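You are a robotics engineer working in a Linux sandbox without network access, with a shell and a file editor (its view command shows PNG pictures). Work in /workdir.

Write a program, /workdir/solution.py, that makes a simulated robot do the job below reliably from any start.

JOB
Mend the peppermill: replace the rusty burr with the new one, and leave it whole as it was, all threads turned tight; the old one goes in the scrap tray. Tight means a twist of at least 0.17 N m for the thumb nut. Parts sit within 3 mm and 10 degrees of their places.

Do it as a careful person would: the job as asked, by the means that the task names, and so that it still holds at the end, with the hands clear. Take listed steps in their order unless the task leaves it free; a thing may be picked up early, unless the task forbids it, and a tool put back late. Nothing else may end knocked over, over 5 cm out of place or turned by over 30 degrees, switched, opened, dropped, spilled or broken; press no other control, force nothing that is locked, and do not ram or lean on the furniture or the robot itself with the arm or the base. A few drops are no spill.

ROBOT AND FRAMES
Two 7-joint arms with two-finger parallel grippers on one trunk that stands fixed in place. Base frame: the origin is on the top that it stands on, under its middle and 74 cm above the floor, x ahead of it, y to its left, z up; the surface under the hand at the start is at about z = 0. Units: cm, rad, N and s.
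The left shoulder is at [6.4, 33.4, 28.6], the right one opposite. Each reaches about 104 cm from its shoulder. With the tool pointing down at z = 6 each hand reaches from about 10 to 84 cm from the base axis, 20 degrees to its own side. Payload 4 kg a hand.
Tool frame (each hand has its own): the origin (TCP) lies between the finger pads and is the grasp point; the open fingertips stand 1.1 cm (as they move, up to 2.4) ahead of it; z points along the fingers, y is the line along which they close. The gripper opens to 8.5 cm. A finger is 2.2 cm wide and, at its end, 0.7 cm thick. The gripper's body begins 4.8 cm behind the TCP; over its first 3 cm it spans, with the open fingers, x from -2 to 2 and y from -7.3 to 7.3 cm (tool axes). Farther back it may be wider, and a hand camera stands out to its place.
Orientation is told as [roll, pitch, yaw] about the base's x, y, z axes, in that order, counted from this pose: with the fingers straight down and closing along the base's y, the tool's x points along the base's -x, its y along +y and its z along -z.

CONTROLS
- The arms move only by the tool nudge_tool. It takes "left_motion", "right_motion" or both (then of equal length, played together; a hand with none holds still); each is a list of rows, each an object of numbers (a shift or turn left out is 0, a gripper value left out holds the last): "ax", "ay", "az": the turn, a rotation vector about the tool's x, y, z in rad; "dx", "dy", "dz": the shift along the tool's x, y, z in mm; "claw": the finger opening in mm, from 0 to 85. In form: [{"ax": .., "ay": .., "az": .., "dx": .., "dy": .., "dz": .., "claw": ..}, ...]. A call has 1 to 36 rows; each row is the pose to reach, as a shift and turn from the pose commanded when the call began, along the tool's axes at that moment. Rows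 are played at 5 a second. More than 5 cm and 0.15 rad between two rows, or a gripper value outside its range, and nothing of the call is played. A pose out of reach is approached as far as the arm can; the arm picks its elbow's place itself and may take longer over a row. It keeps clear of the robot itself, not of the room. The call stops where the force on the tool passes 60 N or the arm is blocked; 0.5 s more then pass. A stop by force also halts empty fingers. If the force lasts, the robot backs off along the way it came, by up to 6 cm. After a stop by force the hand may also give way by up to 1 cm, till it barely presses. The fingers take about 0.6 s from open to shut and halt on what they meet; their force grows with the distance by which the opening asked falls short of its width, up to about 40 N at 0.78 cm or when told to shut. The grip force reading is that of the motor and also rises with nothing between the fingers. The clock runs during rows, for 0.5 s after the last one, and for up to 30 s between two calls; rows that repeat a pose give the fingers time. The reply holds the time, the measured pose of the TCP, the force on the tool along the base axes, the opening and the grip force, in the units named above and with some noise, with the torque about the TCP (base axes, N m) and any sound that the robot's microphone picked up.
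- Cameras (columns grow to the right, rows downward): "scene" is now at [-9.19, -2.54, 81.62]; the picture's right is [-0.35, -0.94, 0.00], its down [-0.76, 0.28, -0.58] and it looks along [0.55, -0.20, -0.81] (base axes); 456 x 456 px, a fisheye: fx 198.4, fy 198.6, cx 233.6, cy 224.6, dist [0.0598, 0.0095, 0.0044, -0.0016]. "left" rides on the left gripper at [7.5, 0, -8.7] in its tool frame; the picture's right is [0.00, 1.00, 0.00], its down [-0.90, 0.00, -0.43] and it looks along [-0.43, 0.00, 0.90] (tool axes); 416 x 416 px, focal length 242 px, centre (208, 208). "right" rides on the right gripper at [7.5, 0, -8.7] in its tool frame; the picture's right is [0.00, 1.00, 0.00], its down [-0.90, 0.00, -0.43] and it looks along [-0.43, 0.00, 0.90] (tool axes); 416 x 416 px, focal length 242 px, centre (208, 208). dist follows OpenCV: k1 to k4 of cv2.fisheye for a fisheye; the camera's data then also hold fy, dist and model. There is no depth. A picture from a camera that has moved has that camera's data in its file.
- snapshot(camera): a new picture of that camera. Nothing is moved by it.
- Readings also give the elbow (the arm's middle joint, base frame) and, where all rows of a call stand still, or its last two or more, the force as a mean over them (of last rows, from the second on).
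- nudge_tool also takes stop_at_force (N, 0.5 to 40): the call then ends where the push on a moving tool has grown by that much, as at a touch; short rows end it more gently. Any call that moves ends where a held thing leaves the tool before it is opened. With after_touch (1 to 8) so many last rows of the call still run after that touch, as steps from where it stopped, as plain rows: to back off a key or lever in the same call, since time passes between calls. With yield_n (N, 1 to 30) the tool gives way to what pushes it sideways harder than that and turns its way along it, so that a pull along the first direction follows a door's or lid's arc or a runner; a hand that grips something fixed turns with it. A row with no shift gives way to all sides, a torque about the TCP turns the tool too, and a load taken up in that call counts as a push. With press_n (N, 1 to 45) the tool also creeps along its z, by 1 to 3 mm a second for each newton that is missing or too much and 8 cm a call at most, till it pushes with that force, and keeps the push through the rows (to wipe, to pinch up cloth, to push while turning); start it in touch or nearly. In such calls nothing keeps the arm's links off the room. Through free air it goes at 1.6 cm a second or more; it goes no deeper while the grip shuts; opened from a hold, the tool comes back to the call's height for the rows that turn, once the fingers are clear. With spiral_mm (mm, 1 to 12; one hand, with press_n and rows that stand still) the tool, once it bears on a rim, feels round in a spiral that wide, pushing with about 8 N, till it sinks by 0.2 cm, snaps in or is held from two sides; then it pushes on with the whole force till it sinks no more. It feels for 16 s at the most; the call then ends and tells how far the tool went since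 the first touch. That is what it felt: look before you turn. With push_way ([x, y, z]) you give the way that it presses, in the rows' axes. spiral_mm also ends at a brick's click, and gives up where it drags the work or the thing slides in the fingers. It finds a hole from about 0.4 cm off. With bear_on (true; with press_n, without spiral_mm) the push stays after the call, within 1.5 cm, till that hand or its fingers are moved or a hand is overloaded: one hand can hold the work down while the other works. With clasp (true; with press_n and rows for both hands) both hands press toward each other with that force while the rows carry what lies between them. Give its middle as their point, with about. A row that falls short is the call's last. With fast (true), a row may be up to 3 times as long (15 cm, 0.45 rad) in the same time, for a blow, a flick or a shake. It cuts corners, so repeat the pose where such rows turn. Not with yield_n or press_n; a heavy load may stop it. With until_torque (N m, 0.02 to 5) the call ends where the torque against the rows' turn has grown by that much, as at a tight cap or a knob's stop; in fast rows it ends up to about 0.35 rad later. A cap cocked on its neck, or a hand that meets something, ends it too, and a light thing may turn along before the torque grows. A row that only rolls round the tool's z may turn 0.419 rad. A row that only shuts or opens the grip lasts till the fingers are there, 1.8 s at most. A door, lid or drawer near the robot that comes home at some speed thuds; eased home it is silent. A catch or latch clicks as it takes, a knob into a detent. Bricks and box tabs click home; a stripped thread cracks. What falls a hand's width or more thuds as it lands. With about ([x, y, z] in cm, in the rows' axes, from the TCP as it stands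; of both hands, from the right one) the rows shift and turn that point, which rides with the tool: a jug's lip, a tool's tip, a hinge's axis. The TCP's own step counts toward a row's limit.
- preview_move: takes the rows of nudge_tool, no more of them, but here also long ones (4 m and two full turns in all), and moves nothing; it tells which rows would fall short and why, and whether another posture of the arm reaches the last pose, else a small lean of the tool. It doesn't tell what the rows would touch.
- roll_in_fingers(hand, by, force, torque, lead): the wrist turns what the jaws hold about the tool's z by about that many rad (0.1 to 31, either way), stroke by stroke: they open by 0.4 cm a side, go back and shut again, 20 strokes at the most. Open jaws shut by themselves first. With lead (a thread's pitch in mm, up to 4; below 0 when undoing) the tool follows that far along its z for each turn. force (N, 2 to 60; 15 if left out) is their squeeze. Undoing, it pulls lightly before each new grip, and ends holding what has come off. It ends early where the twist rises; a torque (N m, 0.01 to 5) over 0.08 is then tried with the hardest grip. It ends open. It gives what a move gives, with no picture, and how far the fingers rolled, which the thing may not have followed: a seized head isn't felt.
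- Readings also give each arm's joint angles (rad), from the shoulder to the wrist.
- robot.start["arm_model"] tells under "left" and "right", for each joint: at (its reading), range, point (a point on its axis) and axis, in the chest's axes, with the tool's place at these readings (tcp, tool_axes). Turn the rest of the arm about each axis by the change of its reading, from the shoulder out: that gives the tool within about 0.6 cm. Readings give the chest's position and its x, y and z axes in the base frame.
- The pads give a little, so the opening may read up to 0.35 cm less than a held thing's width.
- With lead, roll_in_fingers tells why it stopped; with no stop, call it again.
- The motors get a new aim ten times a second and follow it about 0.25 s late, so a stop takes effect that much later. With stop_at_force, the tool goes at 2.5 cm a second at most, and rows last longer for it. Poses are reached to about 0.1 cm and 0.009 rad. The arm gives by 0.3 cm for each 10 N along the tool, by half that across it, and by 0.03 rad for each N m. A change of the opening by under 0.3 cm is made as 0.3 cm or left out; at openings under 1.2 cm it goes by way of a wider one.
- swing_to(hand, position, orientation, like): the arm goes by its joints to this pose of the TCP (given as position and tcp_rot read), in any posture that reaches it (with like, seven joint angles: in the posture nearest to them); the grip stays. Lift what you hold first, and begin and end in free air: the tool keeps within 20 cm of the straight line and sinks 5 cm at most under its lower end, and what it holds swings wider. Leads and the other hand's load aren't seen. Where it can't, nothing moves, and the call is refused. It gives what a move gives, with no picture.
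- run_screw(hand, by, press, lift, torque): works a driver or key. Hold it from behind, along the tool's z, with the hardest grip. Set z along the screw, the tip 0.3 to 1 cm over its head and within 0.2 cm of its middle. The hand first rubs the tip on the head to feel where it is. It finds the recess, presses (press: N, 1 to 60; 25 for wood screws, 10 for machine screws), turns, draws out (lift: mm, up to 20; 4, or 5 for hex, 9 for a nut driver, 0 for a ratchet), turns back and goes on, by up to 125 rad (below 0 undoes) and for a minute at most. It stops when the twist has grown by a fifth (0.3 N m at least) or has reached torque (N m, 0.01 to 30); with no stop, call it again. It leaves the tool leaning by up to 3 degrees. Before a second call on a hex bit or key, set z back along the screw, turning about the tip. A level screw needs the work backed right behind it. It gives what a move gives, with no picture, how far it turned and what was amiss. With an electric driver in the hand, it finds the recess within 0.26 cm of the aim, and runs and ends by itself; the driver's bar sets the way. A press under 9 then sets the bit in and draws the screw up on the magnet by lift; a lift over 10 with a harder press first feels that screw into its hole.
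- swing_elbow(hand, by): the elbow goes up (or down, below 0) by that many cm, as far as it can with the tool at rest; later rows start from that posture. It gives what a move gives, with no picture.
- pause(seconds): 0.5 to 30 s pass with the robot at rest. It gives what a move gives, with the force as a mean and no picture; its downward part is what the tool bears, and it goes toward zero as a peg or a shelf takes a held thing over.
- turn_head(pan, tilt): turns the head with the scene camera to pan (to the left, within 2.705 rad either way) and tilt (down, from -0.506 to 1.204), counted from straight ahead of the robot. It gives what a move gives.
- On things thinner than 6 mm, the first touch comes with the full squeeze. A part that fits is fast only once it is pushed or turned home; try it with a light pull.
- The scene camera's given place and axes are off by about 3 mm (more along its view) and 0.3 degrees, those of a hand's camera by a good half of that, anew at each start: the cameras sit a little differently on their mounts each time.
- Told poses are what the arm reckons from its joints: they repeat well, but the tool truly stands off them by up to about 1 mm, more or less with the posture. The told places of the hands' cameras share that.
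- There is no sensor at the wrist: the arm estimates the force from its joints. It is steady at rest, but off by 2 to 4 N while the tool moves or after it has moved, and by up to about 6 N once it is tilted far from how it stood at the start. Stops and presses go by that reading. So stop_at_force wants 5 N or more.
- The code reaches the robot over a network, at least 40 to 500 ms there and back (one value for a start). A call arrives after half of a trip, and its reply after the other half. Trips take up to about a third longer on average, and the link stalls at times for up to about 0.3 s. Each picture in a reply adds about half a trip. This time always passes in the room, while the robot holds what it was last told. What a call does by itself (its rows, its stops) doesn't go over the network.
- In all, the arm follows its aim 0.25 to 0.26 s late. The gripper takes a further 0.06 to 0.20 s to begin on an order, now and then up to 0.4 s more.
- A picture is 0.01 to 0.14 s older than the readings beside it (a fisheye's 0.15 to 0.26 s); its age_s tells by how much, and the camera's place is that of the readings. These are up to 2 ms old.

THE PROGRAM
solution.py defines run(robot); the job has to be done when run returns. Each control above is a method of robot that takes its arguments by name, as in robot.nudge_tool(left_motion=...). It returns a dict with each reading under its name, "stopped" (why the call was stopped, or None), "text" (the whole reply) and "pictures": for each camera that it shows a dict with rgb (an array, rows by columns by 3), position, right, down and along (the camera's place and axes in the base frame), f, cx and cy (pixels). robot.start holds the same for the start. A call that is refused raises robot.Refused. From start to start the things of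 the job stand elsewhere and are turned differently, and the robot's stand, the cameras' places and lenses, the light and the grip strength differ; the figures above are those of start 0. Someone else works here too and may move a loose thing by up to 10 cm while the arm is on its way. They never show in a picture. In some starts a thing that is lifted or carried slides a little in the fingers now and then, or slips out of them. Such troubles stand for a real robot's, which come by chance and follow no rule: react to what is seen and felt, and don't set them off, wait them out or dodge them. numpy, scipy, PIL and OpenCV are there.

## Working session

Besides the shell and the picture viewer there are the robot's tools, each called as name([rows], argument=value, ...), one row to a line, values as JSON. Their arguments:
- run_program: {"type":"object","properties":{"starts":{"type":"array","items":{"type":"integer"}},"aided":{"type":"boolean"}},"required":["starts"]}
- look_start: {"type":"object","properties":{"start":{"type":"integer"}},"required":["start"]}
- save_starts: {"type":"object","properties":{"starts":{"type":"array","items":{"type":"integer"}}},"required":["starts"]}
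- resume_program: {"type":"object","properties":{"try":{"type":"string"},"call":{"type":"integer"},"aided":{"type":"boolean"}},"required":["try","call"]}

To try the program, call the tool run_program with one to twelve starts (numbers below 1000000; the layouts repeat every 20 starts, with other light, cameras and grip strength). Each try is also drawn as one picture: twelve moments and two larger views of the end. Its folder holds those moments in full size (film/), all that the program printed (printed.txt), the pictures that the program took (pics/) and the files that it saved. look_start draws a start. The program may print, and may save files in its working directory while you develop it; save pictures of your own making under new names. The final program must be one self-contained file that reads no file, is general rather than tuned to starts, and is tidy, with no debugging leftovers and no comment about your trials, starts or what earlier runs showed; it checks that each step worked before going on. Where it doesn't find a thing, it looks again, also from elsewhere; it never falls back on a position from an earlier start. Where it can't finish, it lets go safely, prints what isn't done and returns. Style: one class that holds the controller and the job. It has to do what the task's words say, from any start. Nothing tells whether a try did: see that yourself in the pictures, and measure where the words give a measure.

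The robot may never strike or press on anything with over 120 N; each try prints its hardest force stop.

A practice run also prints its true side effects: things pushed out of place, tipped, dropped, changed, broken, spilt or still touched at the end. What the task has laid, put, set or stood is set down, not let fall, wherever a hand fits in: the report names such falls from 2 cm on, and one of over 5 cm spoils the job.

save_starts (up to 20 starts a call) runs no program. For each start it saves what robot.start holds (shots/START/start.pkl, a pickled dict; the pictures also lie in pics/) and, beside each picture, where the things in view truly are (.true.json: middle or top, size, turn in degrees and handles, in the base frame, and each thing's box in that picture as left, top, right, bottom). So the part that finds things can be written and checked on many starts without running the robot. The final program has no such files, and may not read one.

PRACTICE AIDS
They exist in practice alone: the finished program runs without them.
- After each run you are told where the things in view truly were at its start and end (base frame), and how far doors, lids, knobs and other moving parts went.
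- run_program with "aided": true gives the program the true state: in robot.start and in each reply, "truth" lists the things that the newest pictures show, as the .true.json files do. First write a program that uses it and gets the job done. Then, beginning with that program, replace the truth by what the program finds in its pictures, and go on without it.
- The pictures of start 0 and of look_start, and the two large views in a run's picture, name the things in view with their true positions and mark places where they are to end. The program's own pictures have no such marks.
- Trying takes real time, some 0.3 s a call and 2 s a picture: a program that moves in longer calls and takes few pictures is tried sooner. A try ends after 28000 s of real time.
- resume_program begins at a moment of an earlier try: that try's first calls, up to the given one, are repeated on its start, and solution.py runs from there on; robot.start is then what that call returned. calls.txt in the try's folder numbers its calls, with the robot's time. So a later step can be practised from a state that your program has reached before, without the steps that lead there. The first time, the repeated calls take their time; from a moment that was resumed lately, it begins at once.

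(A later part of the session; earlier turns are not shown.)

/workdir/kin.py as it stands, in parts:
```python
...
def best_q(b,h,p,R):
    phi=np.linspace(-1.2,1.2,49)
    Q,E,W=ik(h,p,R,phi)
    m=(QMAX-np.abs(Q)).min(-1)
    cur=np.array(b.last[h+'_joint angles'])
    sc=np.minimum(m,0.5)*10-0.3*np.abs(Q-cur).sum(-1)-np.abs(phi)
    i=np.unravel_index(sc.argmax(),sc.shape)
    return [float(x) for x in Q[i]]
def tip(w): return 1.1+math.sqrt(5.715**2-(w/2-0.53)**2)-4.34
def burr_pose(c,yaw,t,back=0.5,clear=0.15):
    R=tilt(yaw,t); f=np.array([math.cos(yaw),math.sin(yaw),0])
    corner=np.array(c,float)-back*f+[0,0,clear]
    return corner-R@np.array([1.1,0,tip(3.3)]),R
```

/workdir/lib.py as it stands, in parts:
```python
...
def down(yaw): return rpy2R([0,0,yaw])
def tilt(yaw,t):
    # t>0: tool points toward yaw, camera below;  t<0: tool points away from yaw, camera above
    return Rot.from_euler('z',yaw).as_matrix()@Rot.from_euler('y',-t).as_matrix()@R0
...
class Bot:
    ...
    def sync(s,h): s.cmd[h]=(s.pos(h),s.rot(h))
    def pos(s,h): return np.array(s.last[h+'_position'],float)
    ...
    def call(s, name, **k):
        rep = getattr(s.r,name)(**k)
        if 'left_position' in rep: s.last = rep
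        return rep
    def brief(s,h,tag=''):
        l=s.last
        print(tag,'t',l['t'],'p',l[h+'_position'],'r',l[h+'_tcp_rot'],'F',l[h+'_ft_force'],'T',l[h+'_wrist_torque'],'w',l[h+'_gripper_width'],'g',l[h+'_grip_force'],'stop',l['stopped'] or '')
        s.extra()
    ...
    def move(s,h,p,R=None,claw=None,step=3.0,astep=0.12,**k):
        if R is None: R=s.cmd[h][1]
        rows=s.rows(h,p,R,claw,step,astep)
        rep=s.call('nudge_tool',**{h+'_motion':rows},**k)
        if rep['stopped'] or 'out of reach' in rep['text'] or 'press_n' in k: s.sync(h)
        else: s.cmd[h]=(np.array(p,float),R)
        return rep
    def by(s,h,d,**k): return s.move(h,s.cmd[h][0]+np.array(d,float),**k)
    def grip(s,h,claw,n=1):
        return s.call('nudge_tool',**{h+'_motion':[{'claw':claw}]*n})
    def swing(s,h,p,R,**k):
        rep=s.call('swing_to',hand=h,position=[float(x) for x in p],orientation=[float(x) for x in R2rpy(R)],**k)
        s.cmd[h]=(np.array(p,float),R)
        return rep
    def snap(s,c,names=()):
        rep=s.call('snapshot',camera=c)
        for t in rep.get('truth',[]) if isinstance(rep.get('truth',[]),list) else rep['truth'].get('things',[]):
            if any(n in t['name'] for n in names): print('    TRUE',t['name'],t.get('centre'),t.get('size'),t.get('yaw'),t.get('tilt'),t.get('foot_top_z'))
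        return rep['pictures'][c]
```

View /workdir/v/a.png

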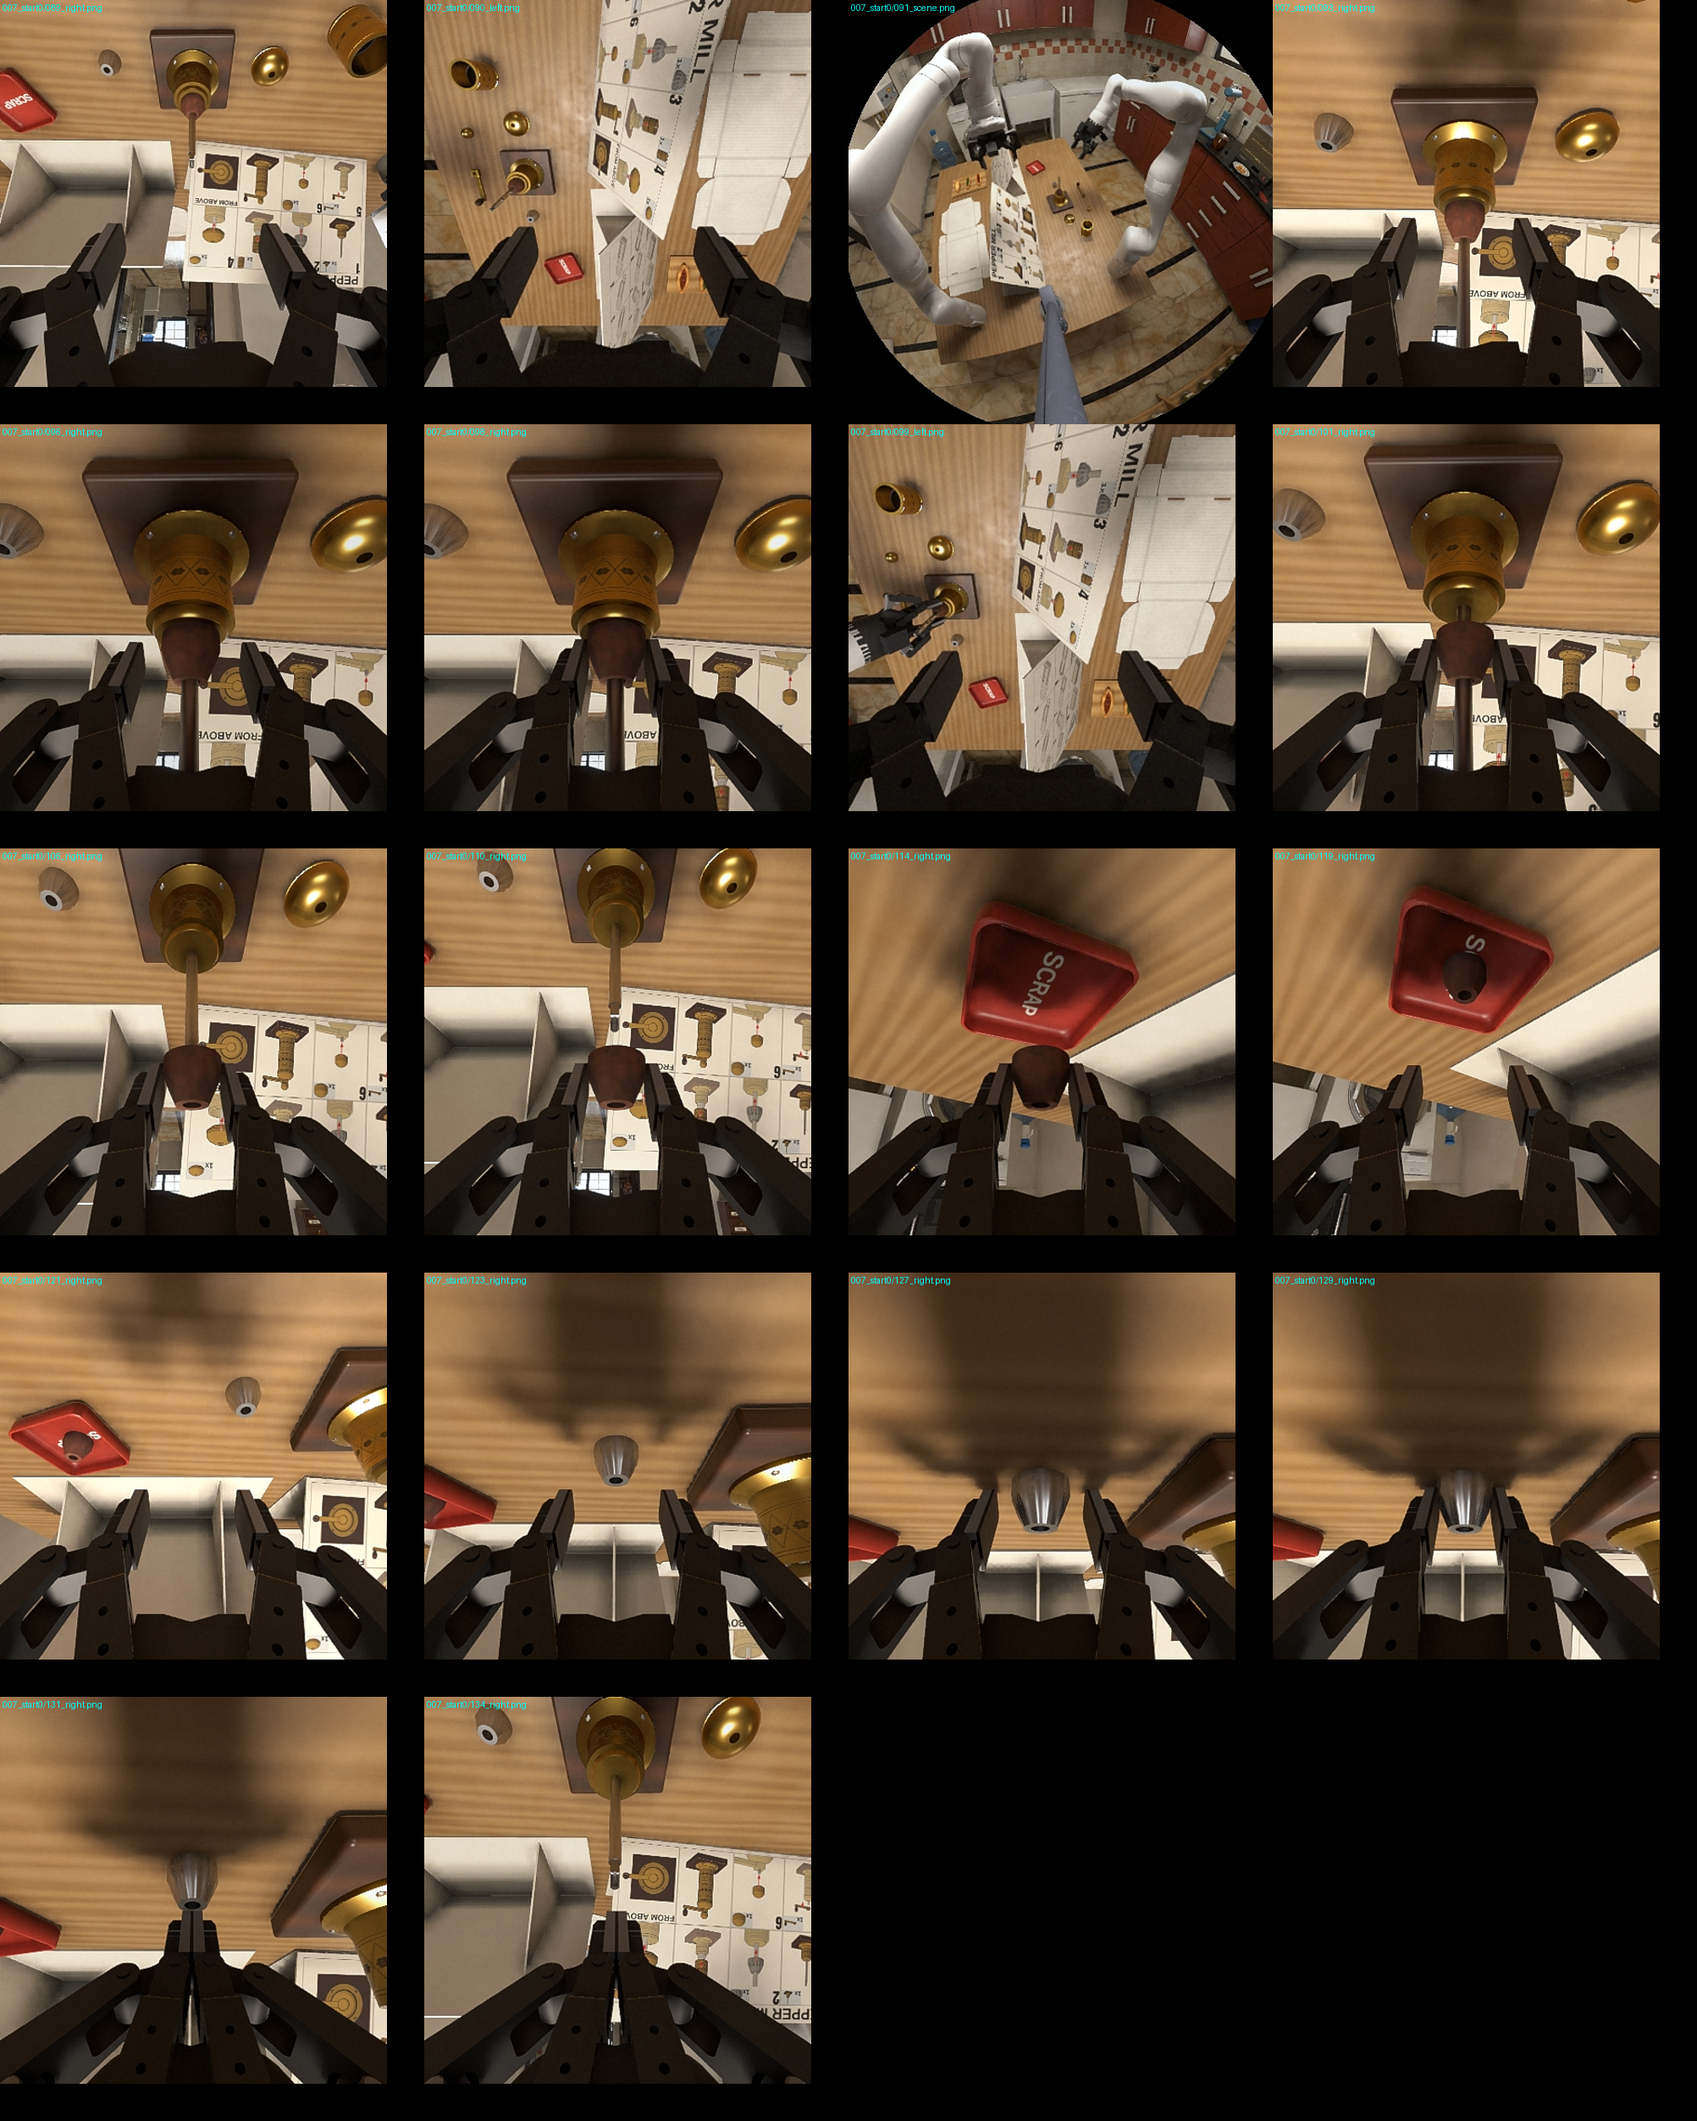

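```bash
cd /workdir; cat > ex1.py <<'EOF'
def run(robot):
    b=Bot(robot); h='right'
    M=np.array([50,-20.93,0.])
    N=np.array([63.1,-22.2,0])
    b.move(h,[70,-28,27],down(-1.0))
    for w in (34,45,10):
        b.move(h,[70,-28,3.2],claw=w)
        b.move(h,[70,-28,1.5],stop_at_force=5,step=0.1); b.brief(h,'touch w%d'%w)
        b.call('pause',seconds=0.5); b.brief(h)
    b.move(h,[70,-28,4.2],tilt(-1.0,0.55),claw=34)
    b.move(h,[70,-28,3.3]);b.move(h,[70,-28,1.5],stop_at_force=5,step=0.1); b.brief(h,'touch tilt')
    b.move(h,[70,-28,8],down(-1.57),claw=45)
    b.move(h,N+[0,0,8])
    for z in (0.1,0.3,0.5,0.7,1.0,1.5):
        b.move(h,N+[0,0,2.35+z],claw=45)
        b.grip(h,0); b.brief(h,'grip %.1f'%z)
        b.by(h,[0,0,0.6],step=0.2); b.brief(h,'lift'); b.snap(h,['new'])
        b.by(h,[0,0,-0.6],step=0.2); b.grip(h,45)
EOF
cat lib.py kin.py ex1.py > solution.py
```

```text
(no output)
```

resume_program(try="006_start0", call=71, aided=true)

```text
start 0: the program ran to its end; ended at 421 s after 51 calls; force stops 0; side effects: none; picture: runs/008_start0/film.png
truly, at the start (base frame, cm): new burr middle [63.1, -22.2, 1.4], turned 57.0 degrees; mill barrel middle [50.0, -21.0, 12.0], turned 0.0 degrees; domed cover middle [50.0, -21.0, 16.9], turned 0.0 degrees; mill crank middle [53.7, -21.0, 20.4], turned 0.0 degrees; thumb nut middle [50.0, -21.0, 20.8], turned 0.0 degrees; mill scrap top [82.2, -15.2, 0.4], turned 19.0 degrees; leaflet middle [30.4, 6.5, 13.3], turned -8.0 degrees
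truly, at the end (base frame, cm): new burr middle [63.2, -22.0, 1.4], turned 67.0 degrees; mill barrel middle [28.1, -27.0, 4.0], turned 0.0 degrees; domed cover middle [38.0, -21.9, 1.5], turned 0.0 degrees; mill crank middle [54.0, -34.9, 1.9], turned 0.0 degrees; thumb nut middle [40.1, -34.0, 1.1], turned -21.0 degrees; rusty burr middle [50.0, -20.9, 10.1], turned 1.0 degrees; mill scrap top [82.2, -15.2, 0.4], turned 19.0 degrees; pepper mill base middle [50.0, -20.9, 10.3], turned 1.0 degrees; scrap tray middle [82.2, -15.2, 1.1], turned 19.0 degrees; leaflet middle [76.0, 4.1, 13.3], turned 180.0 degrees; leaflet middle [30.4, 6.5, 13.3], turned -8.0 degrees
ot
 t 365.7 p [69.98, -28.02, 2.34] r [0.002, -0.003, -0.997] F [-0.6, 0.7, 2.1] T [0.1, -0.08, 0.12] w 1.01 g 0.5 stop 
touch tilt t 371.8 p [70.01, -28.01, 2.44] r [0.002, -0.553, -1.004] F [-1.0, -0.8, 1.3] T [0.43, -0.06, 0.11] w 3.4 g 0.2 stop stopped in row 13 (right hand): the force on the tool changed by as much as was asked; the commanded pose now lies on the row's line, as far along as the tool got
   > stopped in row 13 (right hand): the force on the tool changed by as much as was asked; the commanded pose now lies on the row's line, as far along as the tool got
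grip 0.1 t 378.1 p [63.07, -22.22, 2.46] r [0.0, 0.005, -1.566] F [1.2, -1.4, 0.3] T [0.37, 0.09, 0.2] w 3.31 g 39.4 stop 
lift t 379.7 p [63.13, -22.17, 3.03] r [0.0, 0.005, -1.566] F [-1.4, -1.5, -1.5] T [0.39, -0.18, 0.2] w 3.31 g 39.4 stop 
    TRUE new burr [63.2, -22.2, 1.9] [3.4, 3.4, 2.7] 57.0 0 [0.6, 3.3]
grip 0.3 t 385.6 p [63.05, -22.2, 2.66] r [-0.002, 0.005, -1.566] F [-0.9, -0.8, -0.9] T [0.29, -0.18, 0.23] w 3.31 g 40.0 stop 
lift t 387.2 p [63.04, -22.2, 3.29] r [-0.002, 0.005, -1.566] F [-0.7, 1.0, -1.8] T [0.04, -0.09, 0.06] w 3.31 g 39.6 stop 
    TRUE new burr [63.1, -22.2, 2.0] [3.4, 3.4, 2.7] 57.0 0 [0.7, 3.4]
grip 0.5 t 392.9 p [63.09, -22.21, 2.88] r [-0.002, 0.005, -1.566] F [-0.8, 1.1, 0.9] T [0.0, -0.17, 0.15] w 3.31 g 39.9 stop 
lift t 394.5 p [63.07, -22.22, 3.47] r [-0.002, 0.005, -1.566] F [1.0, -0.3, -1.4] T [0.16, 0.18, 0.0] w 3.31 g 39.5 stop 
    TRUE new burr [63.1, -22.2, 1.9] [3.4, 3.4, 2.7] 57.0 0 [0.6, 3.3]
grip 0.7 t 399.7 p [63.35, -22.16, 3.77] r [0.005, 0.005, -1.566] F [-0.8, -0.3, 7.9] T [0.03, -0.13, 0.04] w 2.59 g 39.7 stop 
lift t 401.2 p [63.35, -22.13, 4.5] r [0.005, 0.005, -1.566] F [-1.2, -1.6, 11.4] T [0.07, 0.03, 0.11] w 1.96 g 39.2 stop 
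    TRUE new burr [63.4, -22.2, 1.4] [3.4, 3.4, 2.7] 68.0 0 [0.0, 2.7]
grip 1.0 t 408.3 p [63.32, -22.13, 4.35] r [0.005, 0.007, -1.567] F [-1.6, -0.3, 14.0] T [0.06, 0.07, 0.03] w 2.12 g 39.3 stop 
lift t 409.8 p [63.37, -22.1, 4.98] r [0.007, 0.009, -1.565] F [-1.1, -0.1, 13.5] T [0.16, -0.07, 0.04] w 0.0 g 29.7 stop 
    TRUE new burr [63.4, -22.1, 1.3] [3.4, 3.4, 2.7] 68.0 0 [0.0, 2.7]
grip 1.5 t 415.7 p [63.38, -22.05, 4.97] r [0.017, 0.004, -1.567] F [-0.9, 0.3, 15.8] T [0.18, 0.1, 0.08] w 0.0 g 31.9 stop 
lift t 417.1 p [63.39, -22.05, 4.98] r [0.014, 0.004, -1.567] F [1.3, 1.1, 7.8] T [0.2, 0.03, 0.07] w 0.0 g 31.6 stop 
    TRUE new burr [63.6, -22.0, 1.3] [3.4, 3.4, 2.7] 68.0 0 [0.0, 2.7]
```

```bash
cd /workdir; grep -v '   >' runs/008_start0/printed.txt | cut -c1-150|head -12
```

```text
touch w34 t 352.1 p [70.09, -27.96, 2.22] r [0.002, -0.003, -0.997] F [0.4, -0.4, 2.3] T [0.22, -0.05, 0.32] w 3.4 g 0.3 stop stopped in row 14 (right
 t 353.4 p [70.09, -27.95, 2.22] r [0.002, -0.003, -0.997] F [0.2, -0.4, 1.9] T [0.22, -0.06, 0.32] w 3.4 g 0.0 stop 
touch w45 t 358.7 p [70.0, -27.96, 2.09] r [0.0, -0.003, -0.997] F [-1.0, 0.6, 2.4] T [0.07, -0.09, 0.21] w 4.52 g 0.1 stop stopped in row 15 (right h
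 t 359.9 p [70.01, -27.96, 2.09] r [0.002, -0.003, -0.997] F [-1.2, 0.6, 1.8] T [0.07, -0.1, 0.21] w 4.52 g 0.2 stop 
touch w10 t 364.4 p [69.97, -28.02, 2.34] r [0.0, -0.003, -0.997] F [-0.8, 0.6, 2.6] T [0.1, -0.1, 0.12] w 1.01 g 0.1 stop stopped in row 12 (right ha
 t 365.7 p [69.98, -28.02, 2.34] r [0.002, -0.003, -0.997] F [-0.6, 0.7, 2.1] T [0.1, -0.08, 0.12] w 1.01 g 0.5 stop 
touch tilt t 371.8 p [70.01, -28.01, 2.44] r [0.002, -0.553, -1.004] F [-1.0, -0.8, 1.3] T [0.43, -0.06, 0.11] w 3.4 g 0.2 stop stopped in row 13 (rig
grip 0.1 t 378.1 p [63.07, -22.22, 2.46] r [0.0, 0.005, -1.566] F [1.2, -1.4, 0.3] T [0.37, 0.09, 0.2] w 3.31 g 39.4 stop 
lift t 379.7 p [63.13, -22.17, 3.03] r [0.0, 0.005, -1.566] F [-1.4, -1.5, -1.5] T [0.39, -0.18, 0.2] w 3.31 g 39.4 stop 
    TRUE new burr [63.2, -22.2, 1.9] [3.4, 3.4, 2.7] 57.0 0 [0.6, 3.3]
grip 0.3 t 385.6 p [63.05, -22.2, 2.66] r [-0.002, 0.005, -1.566] F [-0.9, -0.8, -0.9] T [0.29, -0.18, 0.23] w 3.31 g 40.0 stop 
lift t 387.2 p [63.04, -22.2, 3.29] r [-0.002, 0.005, -1.566] F [-0.7, 1.0, -1.8] T [0.04, -0.09, 0.06] w 3.31 g 39.6 stop 
```

```bash
cd /workdir; sed -i 's/^def tip(w): return 1.1+/def tip(w): return 1.01+/' kin.py; cat > ex1.py <<'EOF'
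def run(robot):
    b=Bot(robot); h='right'
    M=np.array([50,-20.93,0.])
    yaw=1.57;t=0.5
    def take(c):
        p,R=burr_pose(c,yaw,t,0.3,0.0)
        b.move(h,p+[0,0,0.6],R,claw=44)
        b.move(h,p-[0,0,0.6],stop_at_force=5,step=0.1); b.brief(h,'touch'); print('   expected',p)
        b.move(h,[p[0],p[1],b.pos(h)[2]+0.2],R); b.brief(h)
        b.grip(h,0); b.brief(h,'grip'); b.snap(h,['burr'])
        return b.pos(h)-c
    p,R=burr_pose(M+[0,0,8.7],yaw,t)
    b.move(h,M+[0,-8,36])
    b.swing(h,p+[0,-8,22],R,like=best_q(b,h,p+[0,-8,22],R))
    b.move(h,p+[0,-5,3],claw=44)
    take(M+[0,0,8.7])
    b.by(h,[0,0,14],step=1); b.brief(h,'lift'); b.snap(h,['rusty'])
    T=np.array([82.2,-15.2,0.4])
    p,R=burr_pose(T,0.7,t)
    b.move(h,p+[0,0,22],R)
    b.move(h,p+[0,0,1]);b.move(h,p-[0,0,0.8],stop_at_force=6,step=0.2); b.brief(h)
    b.grip(h,44); b.by(h,[0,0,8])
    N=np.array([63.1,-22.2,0])
    p,R=burr_pose(N,yaw,t)
    b.move(h,p+[0,0,8],R)
    off=take(N)
    b.by(h,[0,0,3],step=1); b.snap(h,['new'])
    b.by(h,[0,0,20])
    for dx,dy in ((0,0),(0.15,0),(0,0.25),(-0.35,0)):
        q=M+off+[dx,dy,0]
        b.move(h,q+[0,0,21.0]); b.brief(h,'above %s %s'%(dx,dy)); b.snap(h,['new','base'])
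        r=b.move(h,q+[0,0,17],stop_at_force=5,step=0.25); b.brief(h,'down'); b.snap(h,['new','base'])
        if r['stopped']:
            pw=b.cmd[h][1].T@[0,0,-1]
            b.call('nudge_tool',right_motion=[{}]*2,press_n=6,spiral_mm=5,push_way=[float(x) for x in pw]); b.sync(h); b.brief(h,'spiral'); b.snap(h,['new','base'])
        p=b.pos(h); b.move(h,[p[0],p[1],q[2]+22],step=1)
EOF
cat lib.py kin.py ex1.py > solution.py
```

```text
(no output)
```

resume_program(try="006_start0", call=71, aided=true)

```text
start 0: the program ran to its end; ended at 456 s after 50 calls; force stops 0; side effects: mill burr is still touched; picture: runs/009_start0/film.png
truly, at the start (base frame, cm): new burr middle [63.1, -22.2, 1.4], turned 57.0 degrees; mill barrel middle [50.0, -21.0, 12.0], turned 0.0 degrees; domed cover middle [50.0, -21.0, 16.9], turned 0.0 degrees; mill crank middle [53.7, -21.0, 20.4], turned 0.0 degrees; thumb nut middle [50.0, -21.0, 20.8], turned 0.0 degrees; mill scrap top [82.2, -15.2, 0.4], turned 19.0 degrees; leaflet middle [30.4, 6.5, 13.3], turned -8.0 degrees
truly, at the end (base frame, cm): new burr middle [50.1, -20.9, 23.3], turned 68.0 degrees; mill barrel middle [28.1, -27.0, 4.0], turned 0.0 degrees; domed cover middle [38.0, -21.9, 1.5], turned 0.0 degrees; mill crank middle [54.0, -34.9, 1.9], turned 0.0 degrees; thumb nut middle [40.1, -34.0, 1.1], turned -21.0 degrees; rusty burr middle [82.1, -15.3, 1.8], turned -44.0 degrees; mill scrap top [82.3, -15.2, 0.4], turned 19.0 degrees; pepper mill base middle [50.0, -20.9, 10.3], turned 1.0 degrees; leaflet middle [30.4, 6.5, 13.3], turned -8.0 degrees; leaflet middle [76.0, 4.1, 13.3], turned 180.0 degrees; scrap tray middle [82.3, -15.2, 1.1], turned 19.0 degrees
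   > stopped in row 4 (right hand): the force on the tool changed by as much as was asked; the commanded pose now lies on the row's line, as far along as the tool got
    TRUE new burr [50.0, -21.3, 21.9] [3.4, 3.4, 2.7] 68.0 3 [20.5, 23.4]
    TRUE pepper mill base [50.0, -20.9, 10.3] [12.0, 12.0, 20.6] 1.0 0 [0.0, 20.6]
spiral t 428.0 p [50.09, -20.92, 15.16] r [0.047, -0.498, 1.562] F [1.0, -0.9, -1.1] T [0.07, -0.1, 0.21] w 3.17 g 39.7 stop 
   > the right tool went since the first touch: [0.04, 0.42, -8.02]
    TRUE new burr [50.0, -20.9, 13.9] [3.4, 3.4, 2.7] 68.0 2 [12.5, 15.4]
    TRUE pepper mill base [50.0, -20.9, 10.3] [12.0, 12.0, 20.6] 1.0 0 [0.0, 20.6]
above 0 0.25 t 432.1 p [49.96, -20.97, 23.54] r [0.047, -0.499, 1.562] F [0.5, -1.2, -0.9] T [0.08, -0.04, 0.3] w 3.17 g 39.0 stop 
    TRUE new burr [49.9, -20.9, 22.3] [3.4, 3.4, 2.7] 68.0 3 [20.8, 23.7]
    TRUE pepper mill base [50.0, -20.9, 10.3] [12.0, 12.0, 20.6] 1.0 0 [0.0, 20.6]
down t 436.4 p [50.11, -21.01, 19.57] r [0.043, -0.499, 1.564] F [2.5, -0.4, -0.2] T [0.07, -0.08, 0.19] w 3.17 g 39.6 stop 
    TRUE new burr [50.0, -21.0, 18.3] [3.4, 3.4, 2.7] 68.0 2 [16.9, 19.8]
    TRUE pepper mill base [50.0, -20.9, 10.3] [12.0, 12.0, 20.6] 1.0 0 [0.0, 20.6]
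above -0.35 0 t 439.7 p [49.59, -21.26, 23.58] r [0.049, -0.499, 1.562] F [-1.6, -0.9, -0.6] T [0.26, -0.27, 0.15] w 3.17 g 39.4 stop 
    TRUE new burr [49.5, -21.2, 22.3] [3.4, 3.4, 2.7] 68.0 2 [20.9, 23.8]
    TRUE pepper mill base [50.0, -20.9, 10.3] [12.0, 12.0, 20.6] 1.0 0 [0.0, 20.6]
down t 441.6 p [49.65, -21.21, 23.19] r [0.047, -0.499, 1.562] F [-1.9, -0.9, 1.4] T [0.23, -0.27, 0.08] w 3.17 g 39.8 stop stopped in row 4 (right hand): the force on the tool changed by as much as was asked; the commanded pose now lies on the row's line, as far along as the tool got
   > stopped in row 4 (right hand): the force on the tool changed by as much as was asked; the commanded pose now lies on the row's line, as far along as the tool got
    TRUE new burr [49.6, -21.2, 22.0] [3.4, 3.4, 2.7] 68.0 2 [20.5, 23.4]
    TRUE pepper mill base [50.0, -20.9, 10.3] [12.0, 12.0, 20.6] 1.0 0 [0.0, 20.6]
spiral t 452.7 p [50.1, -20.95, 15.19] r [0.031, -0.511, 1.573] F [-0.4, -1.1, -1.8] T [0.26, -0.15, 0.17] w 3.17 g 40.0 stop 
   > the right tool went since the first touch: [0.45, 0.27, -8.01]
    TRUE new burr [50.1, -20.9, 14.0] [3.4, 3.4, 2.7] 68.0 2 [12.5, 15.4]
    TRUE pepper mill base [50.0, -20.9, 10.3] [12.0, 12.0, 20.6] 1.0 0 [0.0, 20.6]
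```

```bash
cd /workdir; grep -v '   > stopped in row' runs/009_start0/printed.txt | cut -c1-150|head -32
```

```text
touch t 363.9 p [50.01, -21.4, 10.9] r [0.002, -0.501, 1.571] F [-0.3, -2.0, 1.5] T [0.25, -0.05, 0.17] w 4.45 g 0.0 stop stopped in row 11 (right han
   expected [ 49.99966159 -21.35495866  11.22314814]
 t 364.9 p [50.06, -21.29, 11.11] r [0.002, -0.501, 1.571] F [-0.4, -2.9, 0.7] T [0.46, -0.14, 0.15] w 4.45 g 0.1 stop 
grip t 366.2 p [50.05, -21.31, 11.23] r [0.0, -0.501, 1.571] F [-1.1, -0.9, 3.5] T [0.13, -0.24, 0.11] w 3.4 g 39.5 stop 
    TRUE new burr [63.1, -22.2, 1.4] [3.4, 3.4, 2.7] 57.0 0 [0.0, 2.7]
    TRUE rusty burr [50.0, -20.9, 10.1] [3.4, 3.4, 2.7] 1.0 0 [8.7, 11.4]
lift t 370.4 p [49.97, -21.32, 25.1] r [0.0, -0.501, 1.571] F [-1.5, 0.1, -2.3] T [0.3, -0.26, -0.03] w 3.4 g 39.3 stop 
    TRUE rusty burr [49.9, -20.9, 23.9] [3.4, 3.4, 2.7] 1.0 0 [22.6, 25.3]
 t 379.0 p [81.8, -15.63, 2.9] r [0.0, -0.505, 0.698] F [-0.2, -1.4, 0.0] T [0.25, 0.02, 0.06] w 3.37 g 39.7 stop stopped in row 9 (right hand): the f
touch t 388.9 p [63.05, -22.67, 2.36] r [0.003, -0.496, 1.564] F [-1.1, 0.9, 0.5] T [-0.08, -0.22, 0.13] w 4.39 g 0.1 stop stopped in row 13 (right ha
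   expected [ 63.09966159 -22.62495866   2.52314814]
 t 389.8 p [63.1, -22.56, 2.55] r [0.003, -0.496, 1.572] F [0.2, 0.7, -1.0] T [-0.05, -0.1, 0.13] w 4.39 g 0.1 stop 
grip t 391.7 p [63.06, -22.53, 2.55] r [-0.002, -0.503, 1.574] F [0.8, -0.5, -1.1] T [0.18, -0.06, 0.29] w 3.17 g 39.5 stop 
    TRUE new burr [63.1, -22.5, 1.4] [3.4, 3.4, 2.7] 67.0 0 [0.0, 2.7]
    TRUE rusty burr [82.1, -15.3, 1.8] [3.4, 3.4, 2.7] -44.0 0 [0.4, 3.1]
    TRUE new burr [63.1, -22.5, 4.3] [3.4, 3.4, 2.7] 67.0 0 [3.0, 5.7]
above 0 0 t 397.9 p [49.86, -21.27, 23.59] r [-0.003, -0.503, 1.574] F [1.7, 0.5, -1.8] T [0.07, 0.05, 0.25] w 3.17 g 39.8 stop 
    TRUE new burr [49.8, -21.2, 22.3] [3.4, 3.4, 2.7] 67.0 0 [21.0, 23.7]
    TRUE pepper mill base [50.0, -20.9, 10.3] [12.0, 12.0, 20.6] 1.0 0 [0.0, 20.6]
down t 400.6 p [49.98, -21.19, 22.18] r [-0.003, -0.503, 1.576] F [0.8, 1.6, 0.0] T [0.1, -0.16, 0.19] w 3.17 g 39.4 stop stopped in row 8 (right hand
    TRUE new burr [49.9, -21.1, 21.0] [3.4, 3.4, 2.7] 67.0 0 [19.6, 22.3]
    TRUE pepper mill base [50.0, -20.9, 10.3] [12.0, 12.0, 20.6] 1.0 0 [0.0, 20.6]
spiral t 412.0 p [50.1, -20.93, 14.16] r [0.047, -0.473, 1.564] F [1.3, -0.7, -1.7] T [0.3, -0.15, 0.19] w 3.17 g 39.3 stop 
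   > the right tool went since the first touch: [0.1, 0.25, -8.0]
    TRUE new burr [50.0, -20.9, 12.9] [3.4, 3.4, 2.7] 68.0 3 [11.5, 14.4]
    TRUE pepper mill base [50.0, -20.9, 10.3] [12.0, 12.0, 20.6] 1.0 0 [0.0, 20.6]
above 0.15 0 t 416.3 p [50.06, -21.32, 23.5] r [0.045, -0.476, 1.564] F [-1.2, -0.1, -1.2] T [0.09, -0.3, 0.11] w 3.17 g 39.2 stop 
    TRUE new burr [49.9, -21.4, 22.3] [3.4, 3.4, 2.7] 68.0 3 [20.8, 23.8]
    TRUE pepper mill base [50.0, -20.9, 10.3] [12.0, 12.0, 20.6] 1.0 0 [0.0, 20.6]
down t 418.2 p [50.08, -21.35, 23.18] r [0.044, -0.475, 1.564] F [-0.9, -0.8, 0.3] T [0.14, -0.26, 0.06] w 3.17 g 39.1 stop stopped in row 4 (right ha
    TRUE new burr [50.0, -21.3, 21.9] [3.4, 3.4, 2.7] 68.0 3 [20.5, 23.4]
    TRUE pepper mill base [50.0, -20.9, 10.3] [12.0, 12.0, 20.6] 1.0 0 [0.0, 20.6]
```

```bash
cd /workdir; cat > ex1.py <<'EOF'
def run(robot):
    b=Bot(robot); h='right'
    M=np.array([50,-20.93,0.])
    def pick(xy,z,op,names):
        b.move(h,[xy[0],xy[1],28],down(0),claw=op)
        b.move(h,[xy[0],xy[1],z]); b.grip(h,0); b.brief(h,'grip')
        b.move(h,[xy[0],xy[1],30]); b.snap(h,names)
    def insert(z0,z1,d,names,last=False):
        q=M+[d[0],d[1],0]
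        b.move(h,q+[0,0,z0+0.5],down(0.017)); b.brief(h,'above %s'%(d,))
        r=b.move(h,q+[0,0,z1-0.4],stop_at_force=5,step=0.25); b.brief(h,'down'); b.snap(h,names+['base'])
        if b.pos(h)[2]>z1+0.15:
            b.call('nudge_tool',right_motion=[{}]*2,press_n=6,spiral_mm=5); b.sync(h); b.brief(h,'spiral'); b.snap(h,names+['base'])
        if not last:
            p=b.pos(h); b.move(h,[p[0],p[1],z0+1],step=1)
    pick((28.1,-27),8.5,75,['barrel'])
    b.move(h,M+[0,0,30]);b.move(h,M+[0,0,22],step=1.5)
    insert(19,16.5,(0,0),['barrel'])
    insert(19,16.5,(0.2,0),['barrel'])
    insert(19,16.5,(0,0.35),['barrel'],True)
    b.grip(h,75); b.by(h,[0,0,10]); b.snap(h,['barrel'])
    pick((38,-21.9),2.25,75,['cover'])
    b.move(h,M+[0,0,28])
    insert(23,17.65,(0,0),['cover'])
    insert(23,17.65,(0.2,0),['cover'])
    insert(23,17.65,(0,0.35),['cover'],True)
    b.grip(h,75); b.by(h,[0,0,10]); b.snap(h,['cover'])
    pick((50.25,-34.9),2.5,35,['crank'])
    b.move(h,M+[0,0,28])
    insert(23.1,21.0,(0,0),['crank'])
    insert(23.1,21.0,(0.15,0),['crank'])
    insert(23.1,21.0,(0,0.3),['crank'],True)
    b.grip(h,35); b.by(h,[0,0,7]); b.snap(h,['crank'])
    pick((40.1,-34),2.55,40,['nut'])
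    b.move(h,M+[0,0,28]);b.move(h,M+[0,0,23.6])
    b.move(h,M+[0,0,22],stop_at_force=5,step=0.2); b.brief(h,'nut down'); b.snap(h,['nut','base'])
    for i in range(3):
        r=b.call('roll_in_fingers',hand=h,by=25,force=20,lead=1.0,torque=0.25); b.sync(h); b.brief(h,'roll'); b.snap(h,['nut','base','crank'])
        if r['stopped']: break
EOF
cat lib.py kin.py ex1.py > solution.py
```

```text
(no output)
```

resume_program(try="006_start0", call=71, aided=true)

```text
start 0: the program ran to its end; ended at 676 s after 88 calls; force stops 0; side effects: none; picture: runs/010_start0/film.png
truly, at the start (base frame, cm): new burr middle [63.1, -22.2, 1.4], turned 57.0 degrees; mill barrel middle [50.0, -21.0, 12.0], turned 0.0 degrees; domed cover middle [50.0, -21.0, 16.9], turned 0.0 degrees; mill crank middle [53.7, -21.0, 20.4], turned 0.0 degrees; thumb nut middle [50.0, -21.0, 20.8], turned 0.0 degrees; mill scrap top [82.2, -15.2, 0.4], turned 19.0 degrees; leaflet middle [30.4, 6.5, 13.3], turned -8.0 degrees
truly, at the end (base frame, cm): new burr middle [63.1, -22.2, 1.4], turned 57.0 degrees; mill barrel middle [50.0, -20.9, 12.0], turned 1.0 degrees; domed cover middle [50.1, -20.9, 16.9], turned 1.0 degrees; mill crank middle [51.2, -35.3, 1.9], turned 4.0 degrees; thumb nut middle [50.0, -20.9, 20.8], turned -21.0 degrees; rusty burr middle [50.0, -20.9, 10.1], turned 3.0 degrees; mill scrap top [82.2, -15.2, 0.4], turned 19.0 degrees; pepper mill base middle [50.0, -20.9, 10.3], turned 1.0 degrees; leaflet middle [30.4, 6.5, 13.3], turned -8.0 degrees; scrap tray middle [82.2, -15.2, 1.1], turned 19.0 degrees; leaflet middle [76.0, 4.1, 13.3], turned 180.0 degrees
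uch: [0.06, 0.7, -0.58]
   > stopped in row 2 (right hand): it sank and bears again, or is held from two sides; the commanded pose is now the measured one
    TRUE mill crank [51.2, -35.3, 1.9] [9.3, 1.9, 3.7] 4.0 0 [0.0, 3.7]
    TRUE pepper mill base [50.1, -20.9, 10.3] [12.0, 12.0, 20.6] 1.0 0 [0.0, 20.6]
    TRUE mill crank [51.2, -35.3, 1.9] [9.3, 1.9, 3.7] 4.0 0 [0.0, 3.7]
grip t 504.0 p [40.07, -34.02, 2.54] r [0.002, -0.002, 0.002] F [-0.9, 0.2, -0.5] T [0.04, -0.21, 0.15] w 2.45 g 40.0 stop 
    TRUE thumb nut [40.0, -34.0, 28.5] [2.5, 2.5, 2.2] -21.0 0 [27.4, 29.6]
nut down t 512.9 p [50.07, -20.98, 22.39] r [-0.003, -0.004, 0.0] F [1.6, 2.1, 0.4] T [-0.32, 0.22, 0.1] w 2.45 g 39.9 stop stopped in row 8 (right hand): the force on the tool changed by as much as was asked; the commanded pose now lies on the row's line, as far along as the tool got
   > stopped in row 8 (right hand): the force on the tool changed by as much as was asked; the commanded pose now lies on the row's line, as far along as the tool got
    TRUE thumb nut [50.0, -20.9, 21.4] [2.5, 2.5, 2.2] -21.0 0 [20.3, 22.5]
    TRUE pepper mill base [50.0, -20.9, 10.3] [12.0, 12.0, 20.6] 1.0 0 [0.0, 20.6]
roll t 576.3 p [50.02, -21.06, 22.28] r [0.006, -0.005, 0.871] F [0.4, 0.2, -0.1] T [0.17, 0.02, 0.08] w 3.56 g 0.1 stop 
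   > fingers rolled: 17.977
   > strokes: 6
    TRUE mill crank [51.2, -35.3, 1.9] [9.3, 1.9, 3.7] 4.0 0 [0.0, 3.7]
    TRUE thumb nut [50.0, -20.9, 21.1] [2.5, 2.5, 2.2] 30.0 0 [20.0, 22.2]
    TRUE pepper mill base [50.0, -20.9, 10.3] [12.0, 12.0, 20.6] 1.0 0 [0.0, 20.6]
roll t 648.3 p [50.07, -21.0, 22.11] r [-0.011, -0.005, -0.01] F [0.0, 0.2, 0.5] T [0.16, -0.09, 0.13] w 3.56 g 0.1 stop 
   > fingers rolled: 16.581
   > strokes: 6
    TRUE mill crank [51.2, -35.3, 1.9] [9.3, 1.9, 3.7] 4.0 0 [0.0, 3.7]
    TRUE thumb nut [50.0, -20.9, 20.8] [2.5, 2.5, 2.2] 159.0 0 [19.7, 21.9]
    TRUE pepper mill base [50.0, -20.9, 10.3] [12.0, 12.0, 20.6] 1.0 0 [0.0, 20.6]
roll t 675.2 p [50.07, -20.97, 22.07] r [-0.007, 0.007, 0.813] F [0.2, -0.9, -0.2] T [0.3, 0.08, 0.07] w 3.56 g 0.3 stop the twist at the wrist rose to the torque asked for
   > fingers rolled: 2.618
   > strokes: 3
   > stopped: the twist at the wrist rose to the torque asked for
    TRUE mill crank [51.2, -35.3, 1.9] [9.3, 1.9, 3.7] 4.0 0 [0.0, 3.7]
    TRUE thumb nut [50.0, -20.9, 20.8] [2.5, 2.5, 2.2] -21.0 0 [19.7, 21.9]
    TRUE pepper mill base [50.0, -20.9, 10.3] [12.0, 12.0, 20.6] 1.0 0 [0.0, 20.6]
```

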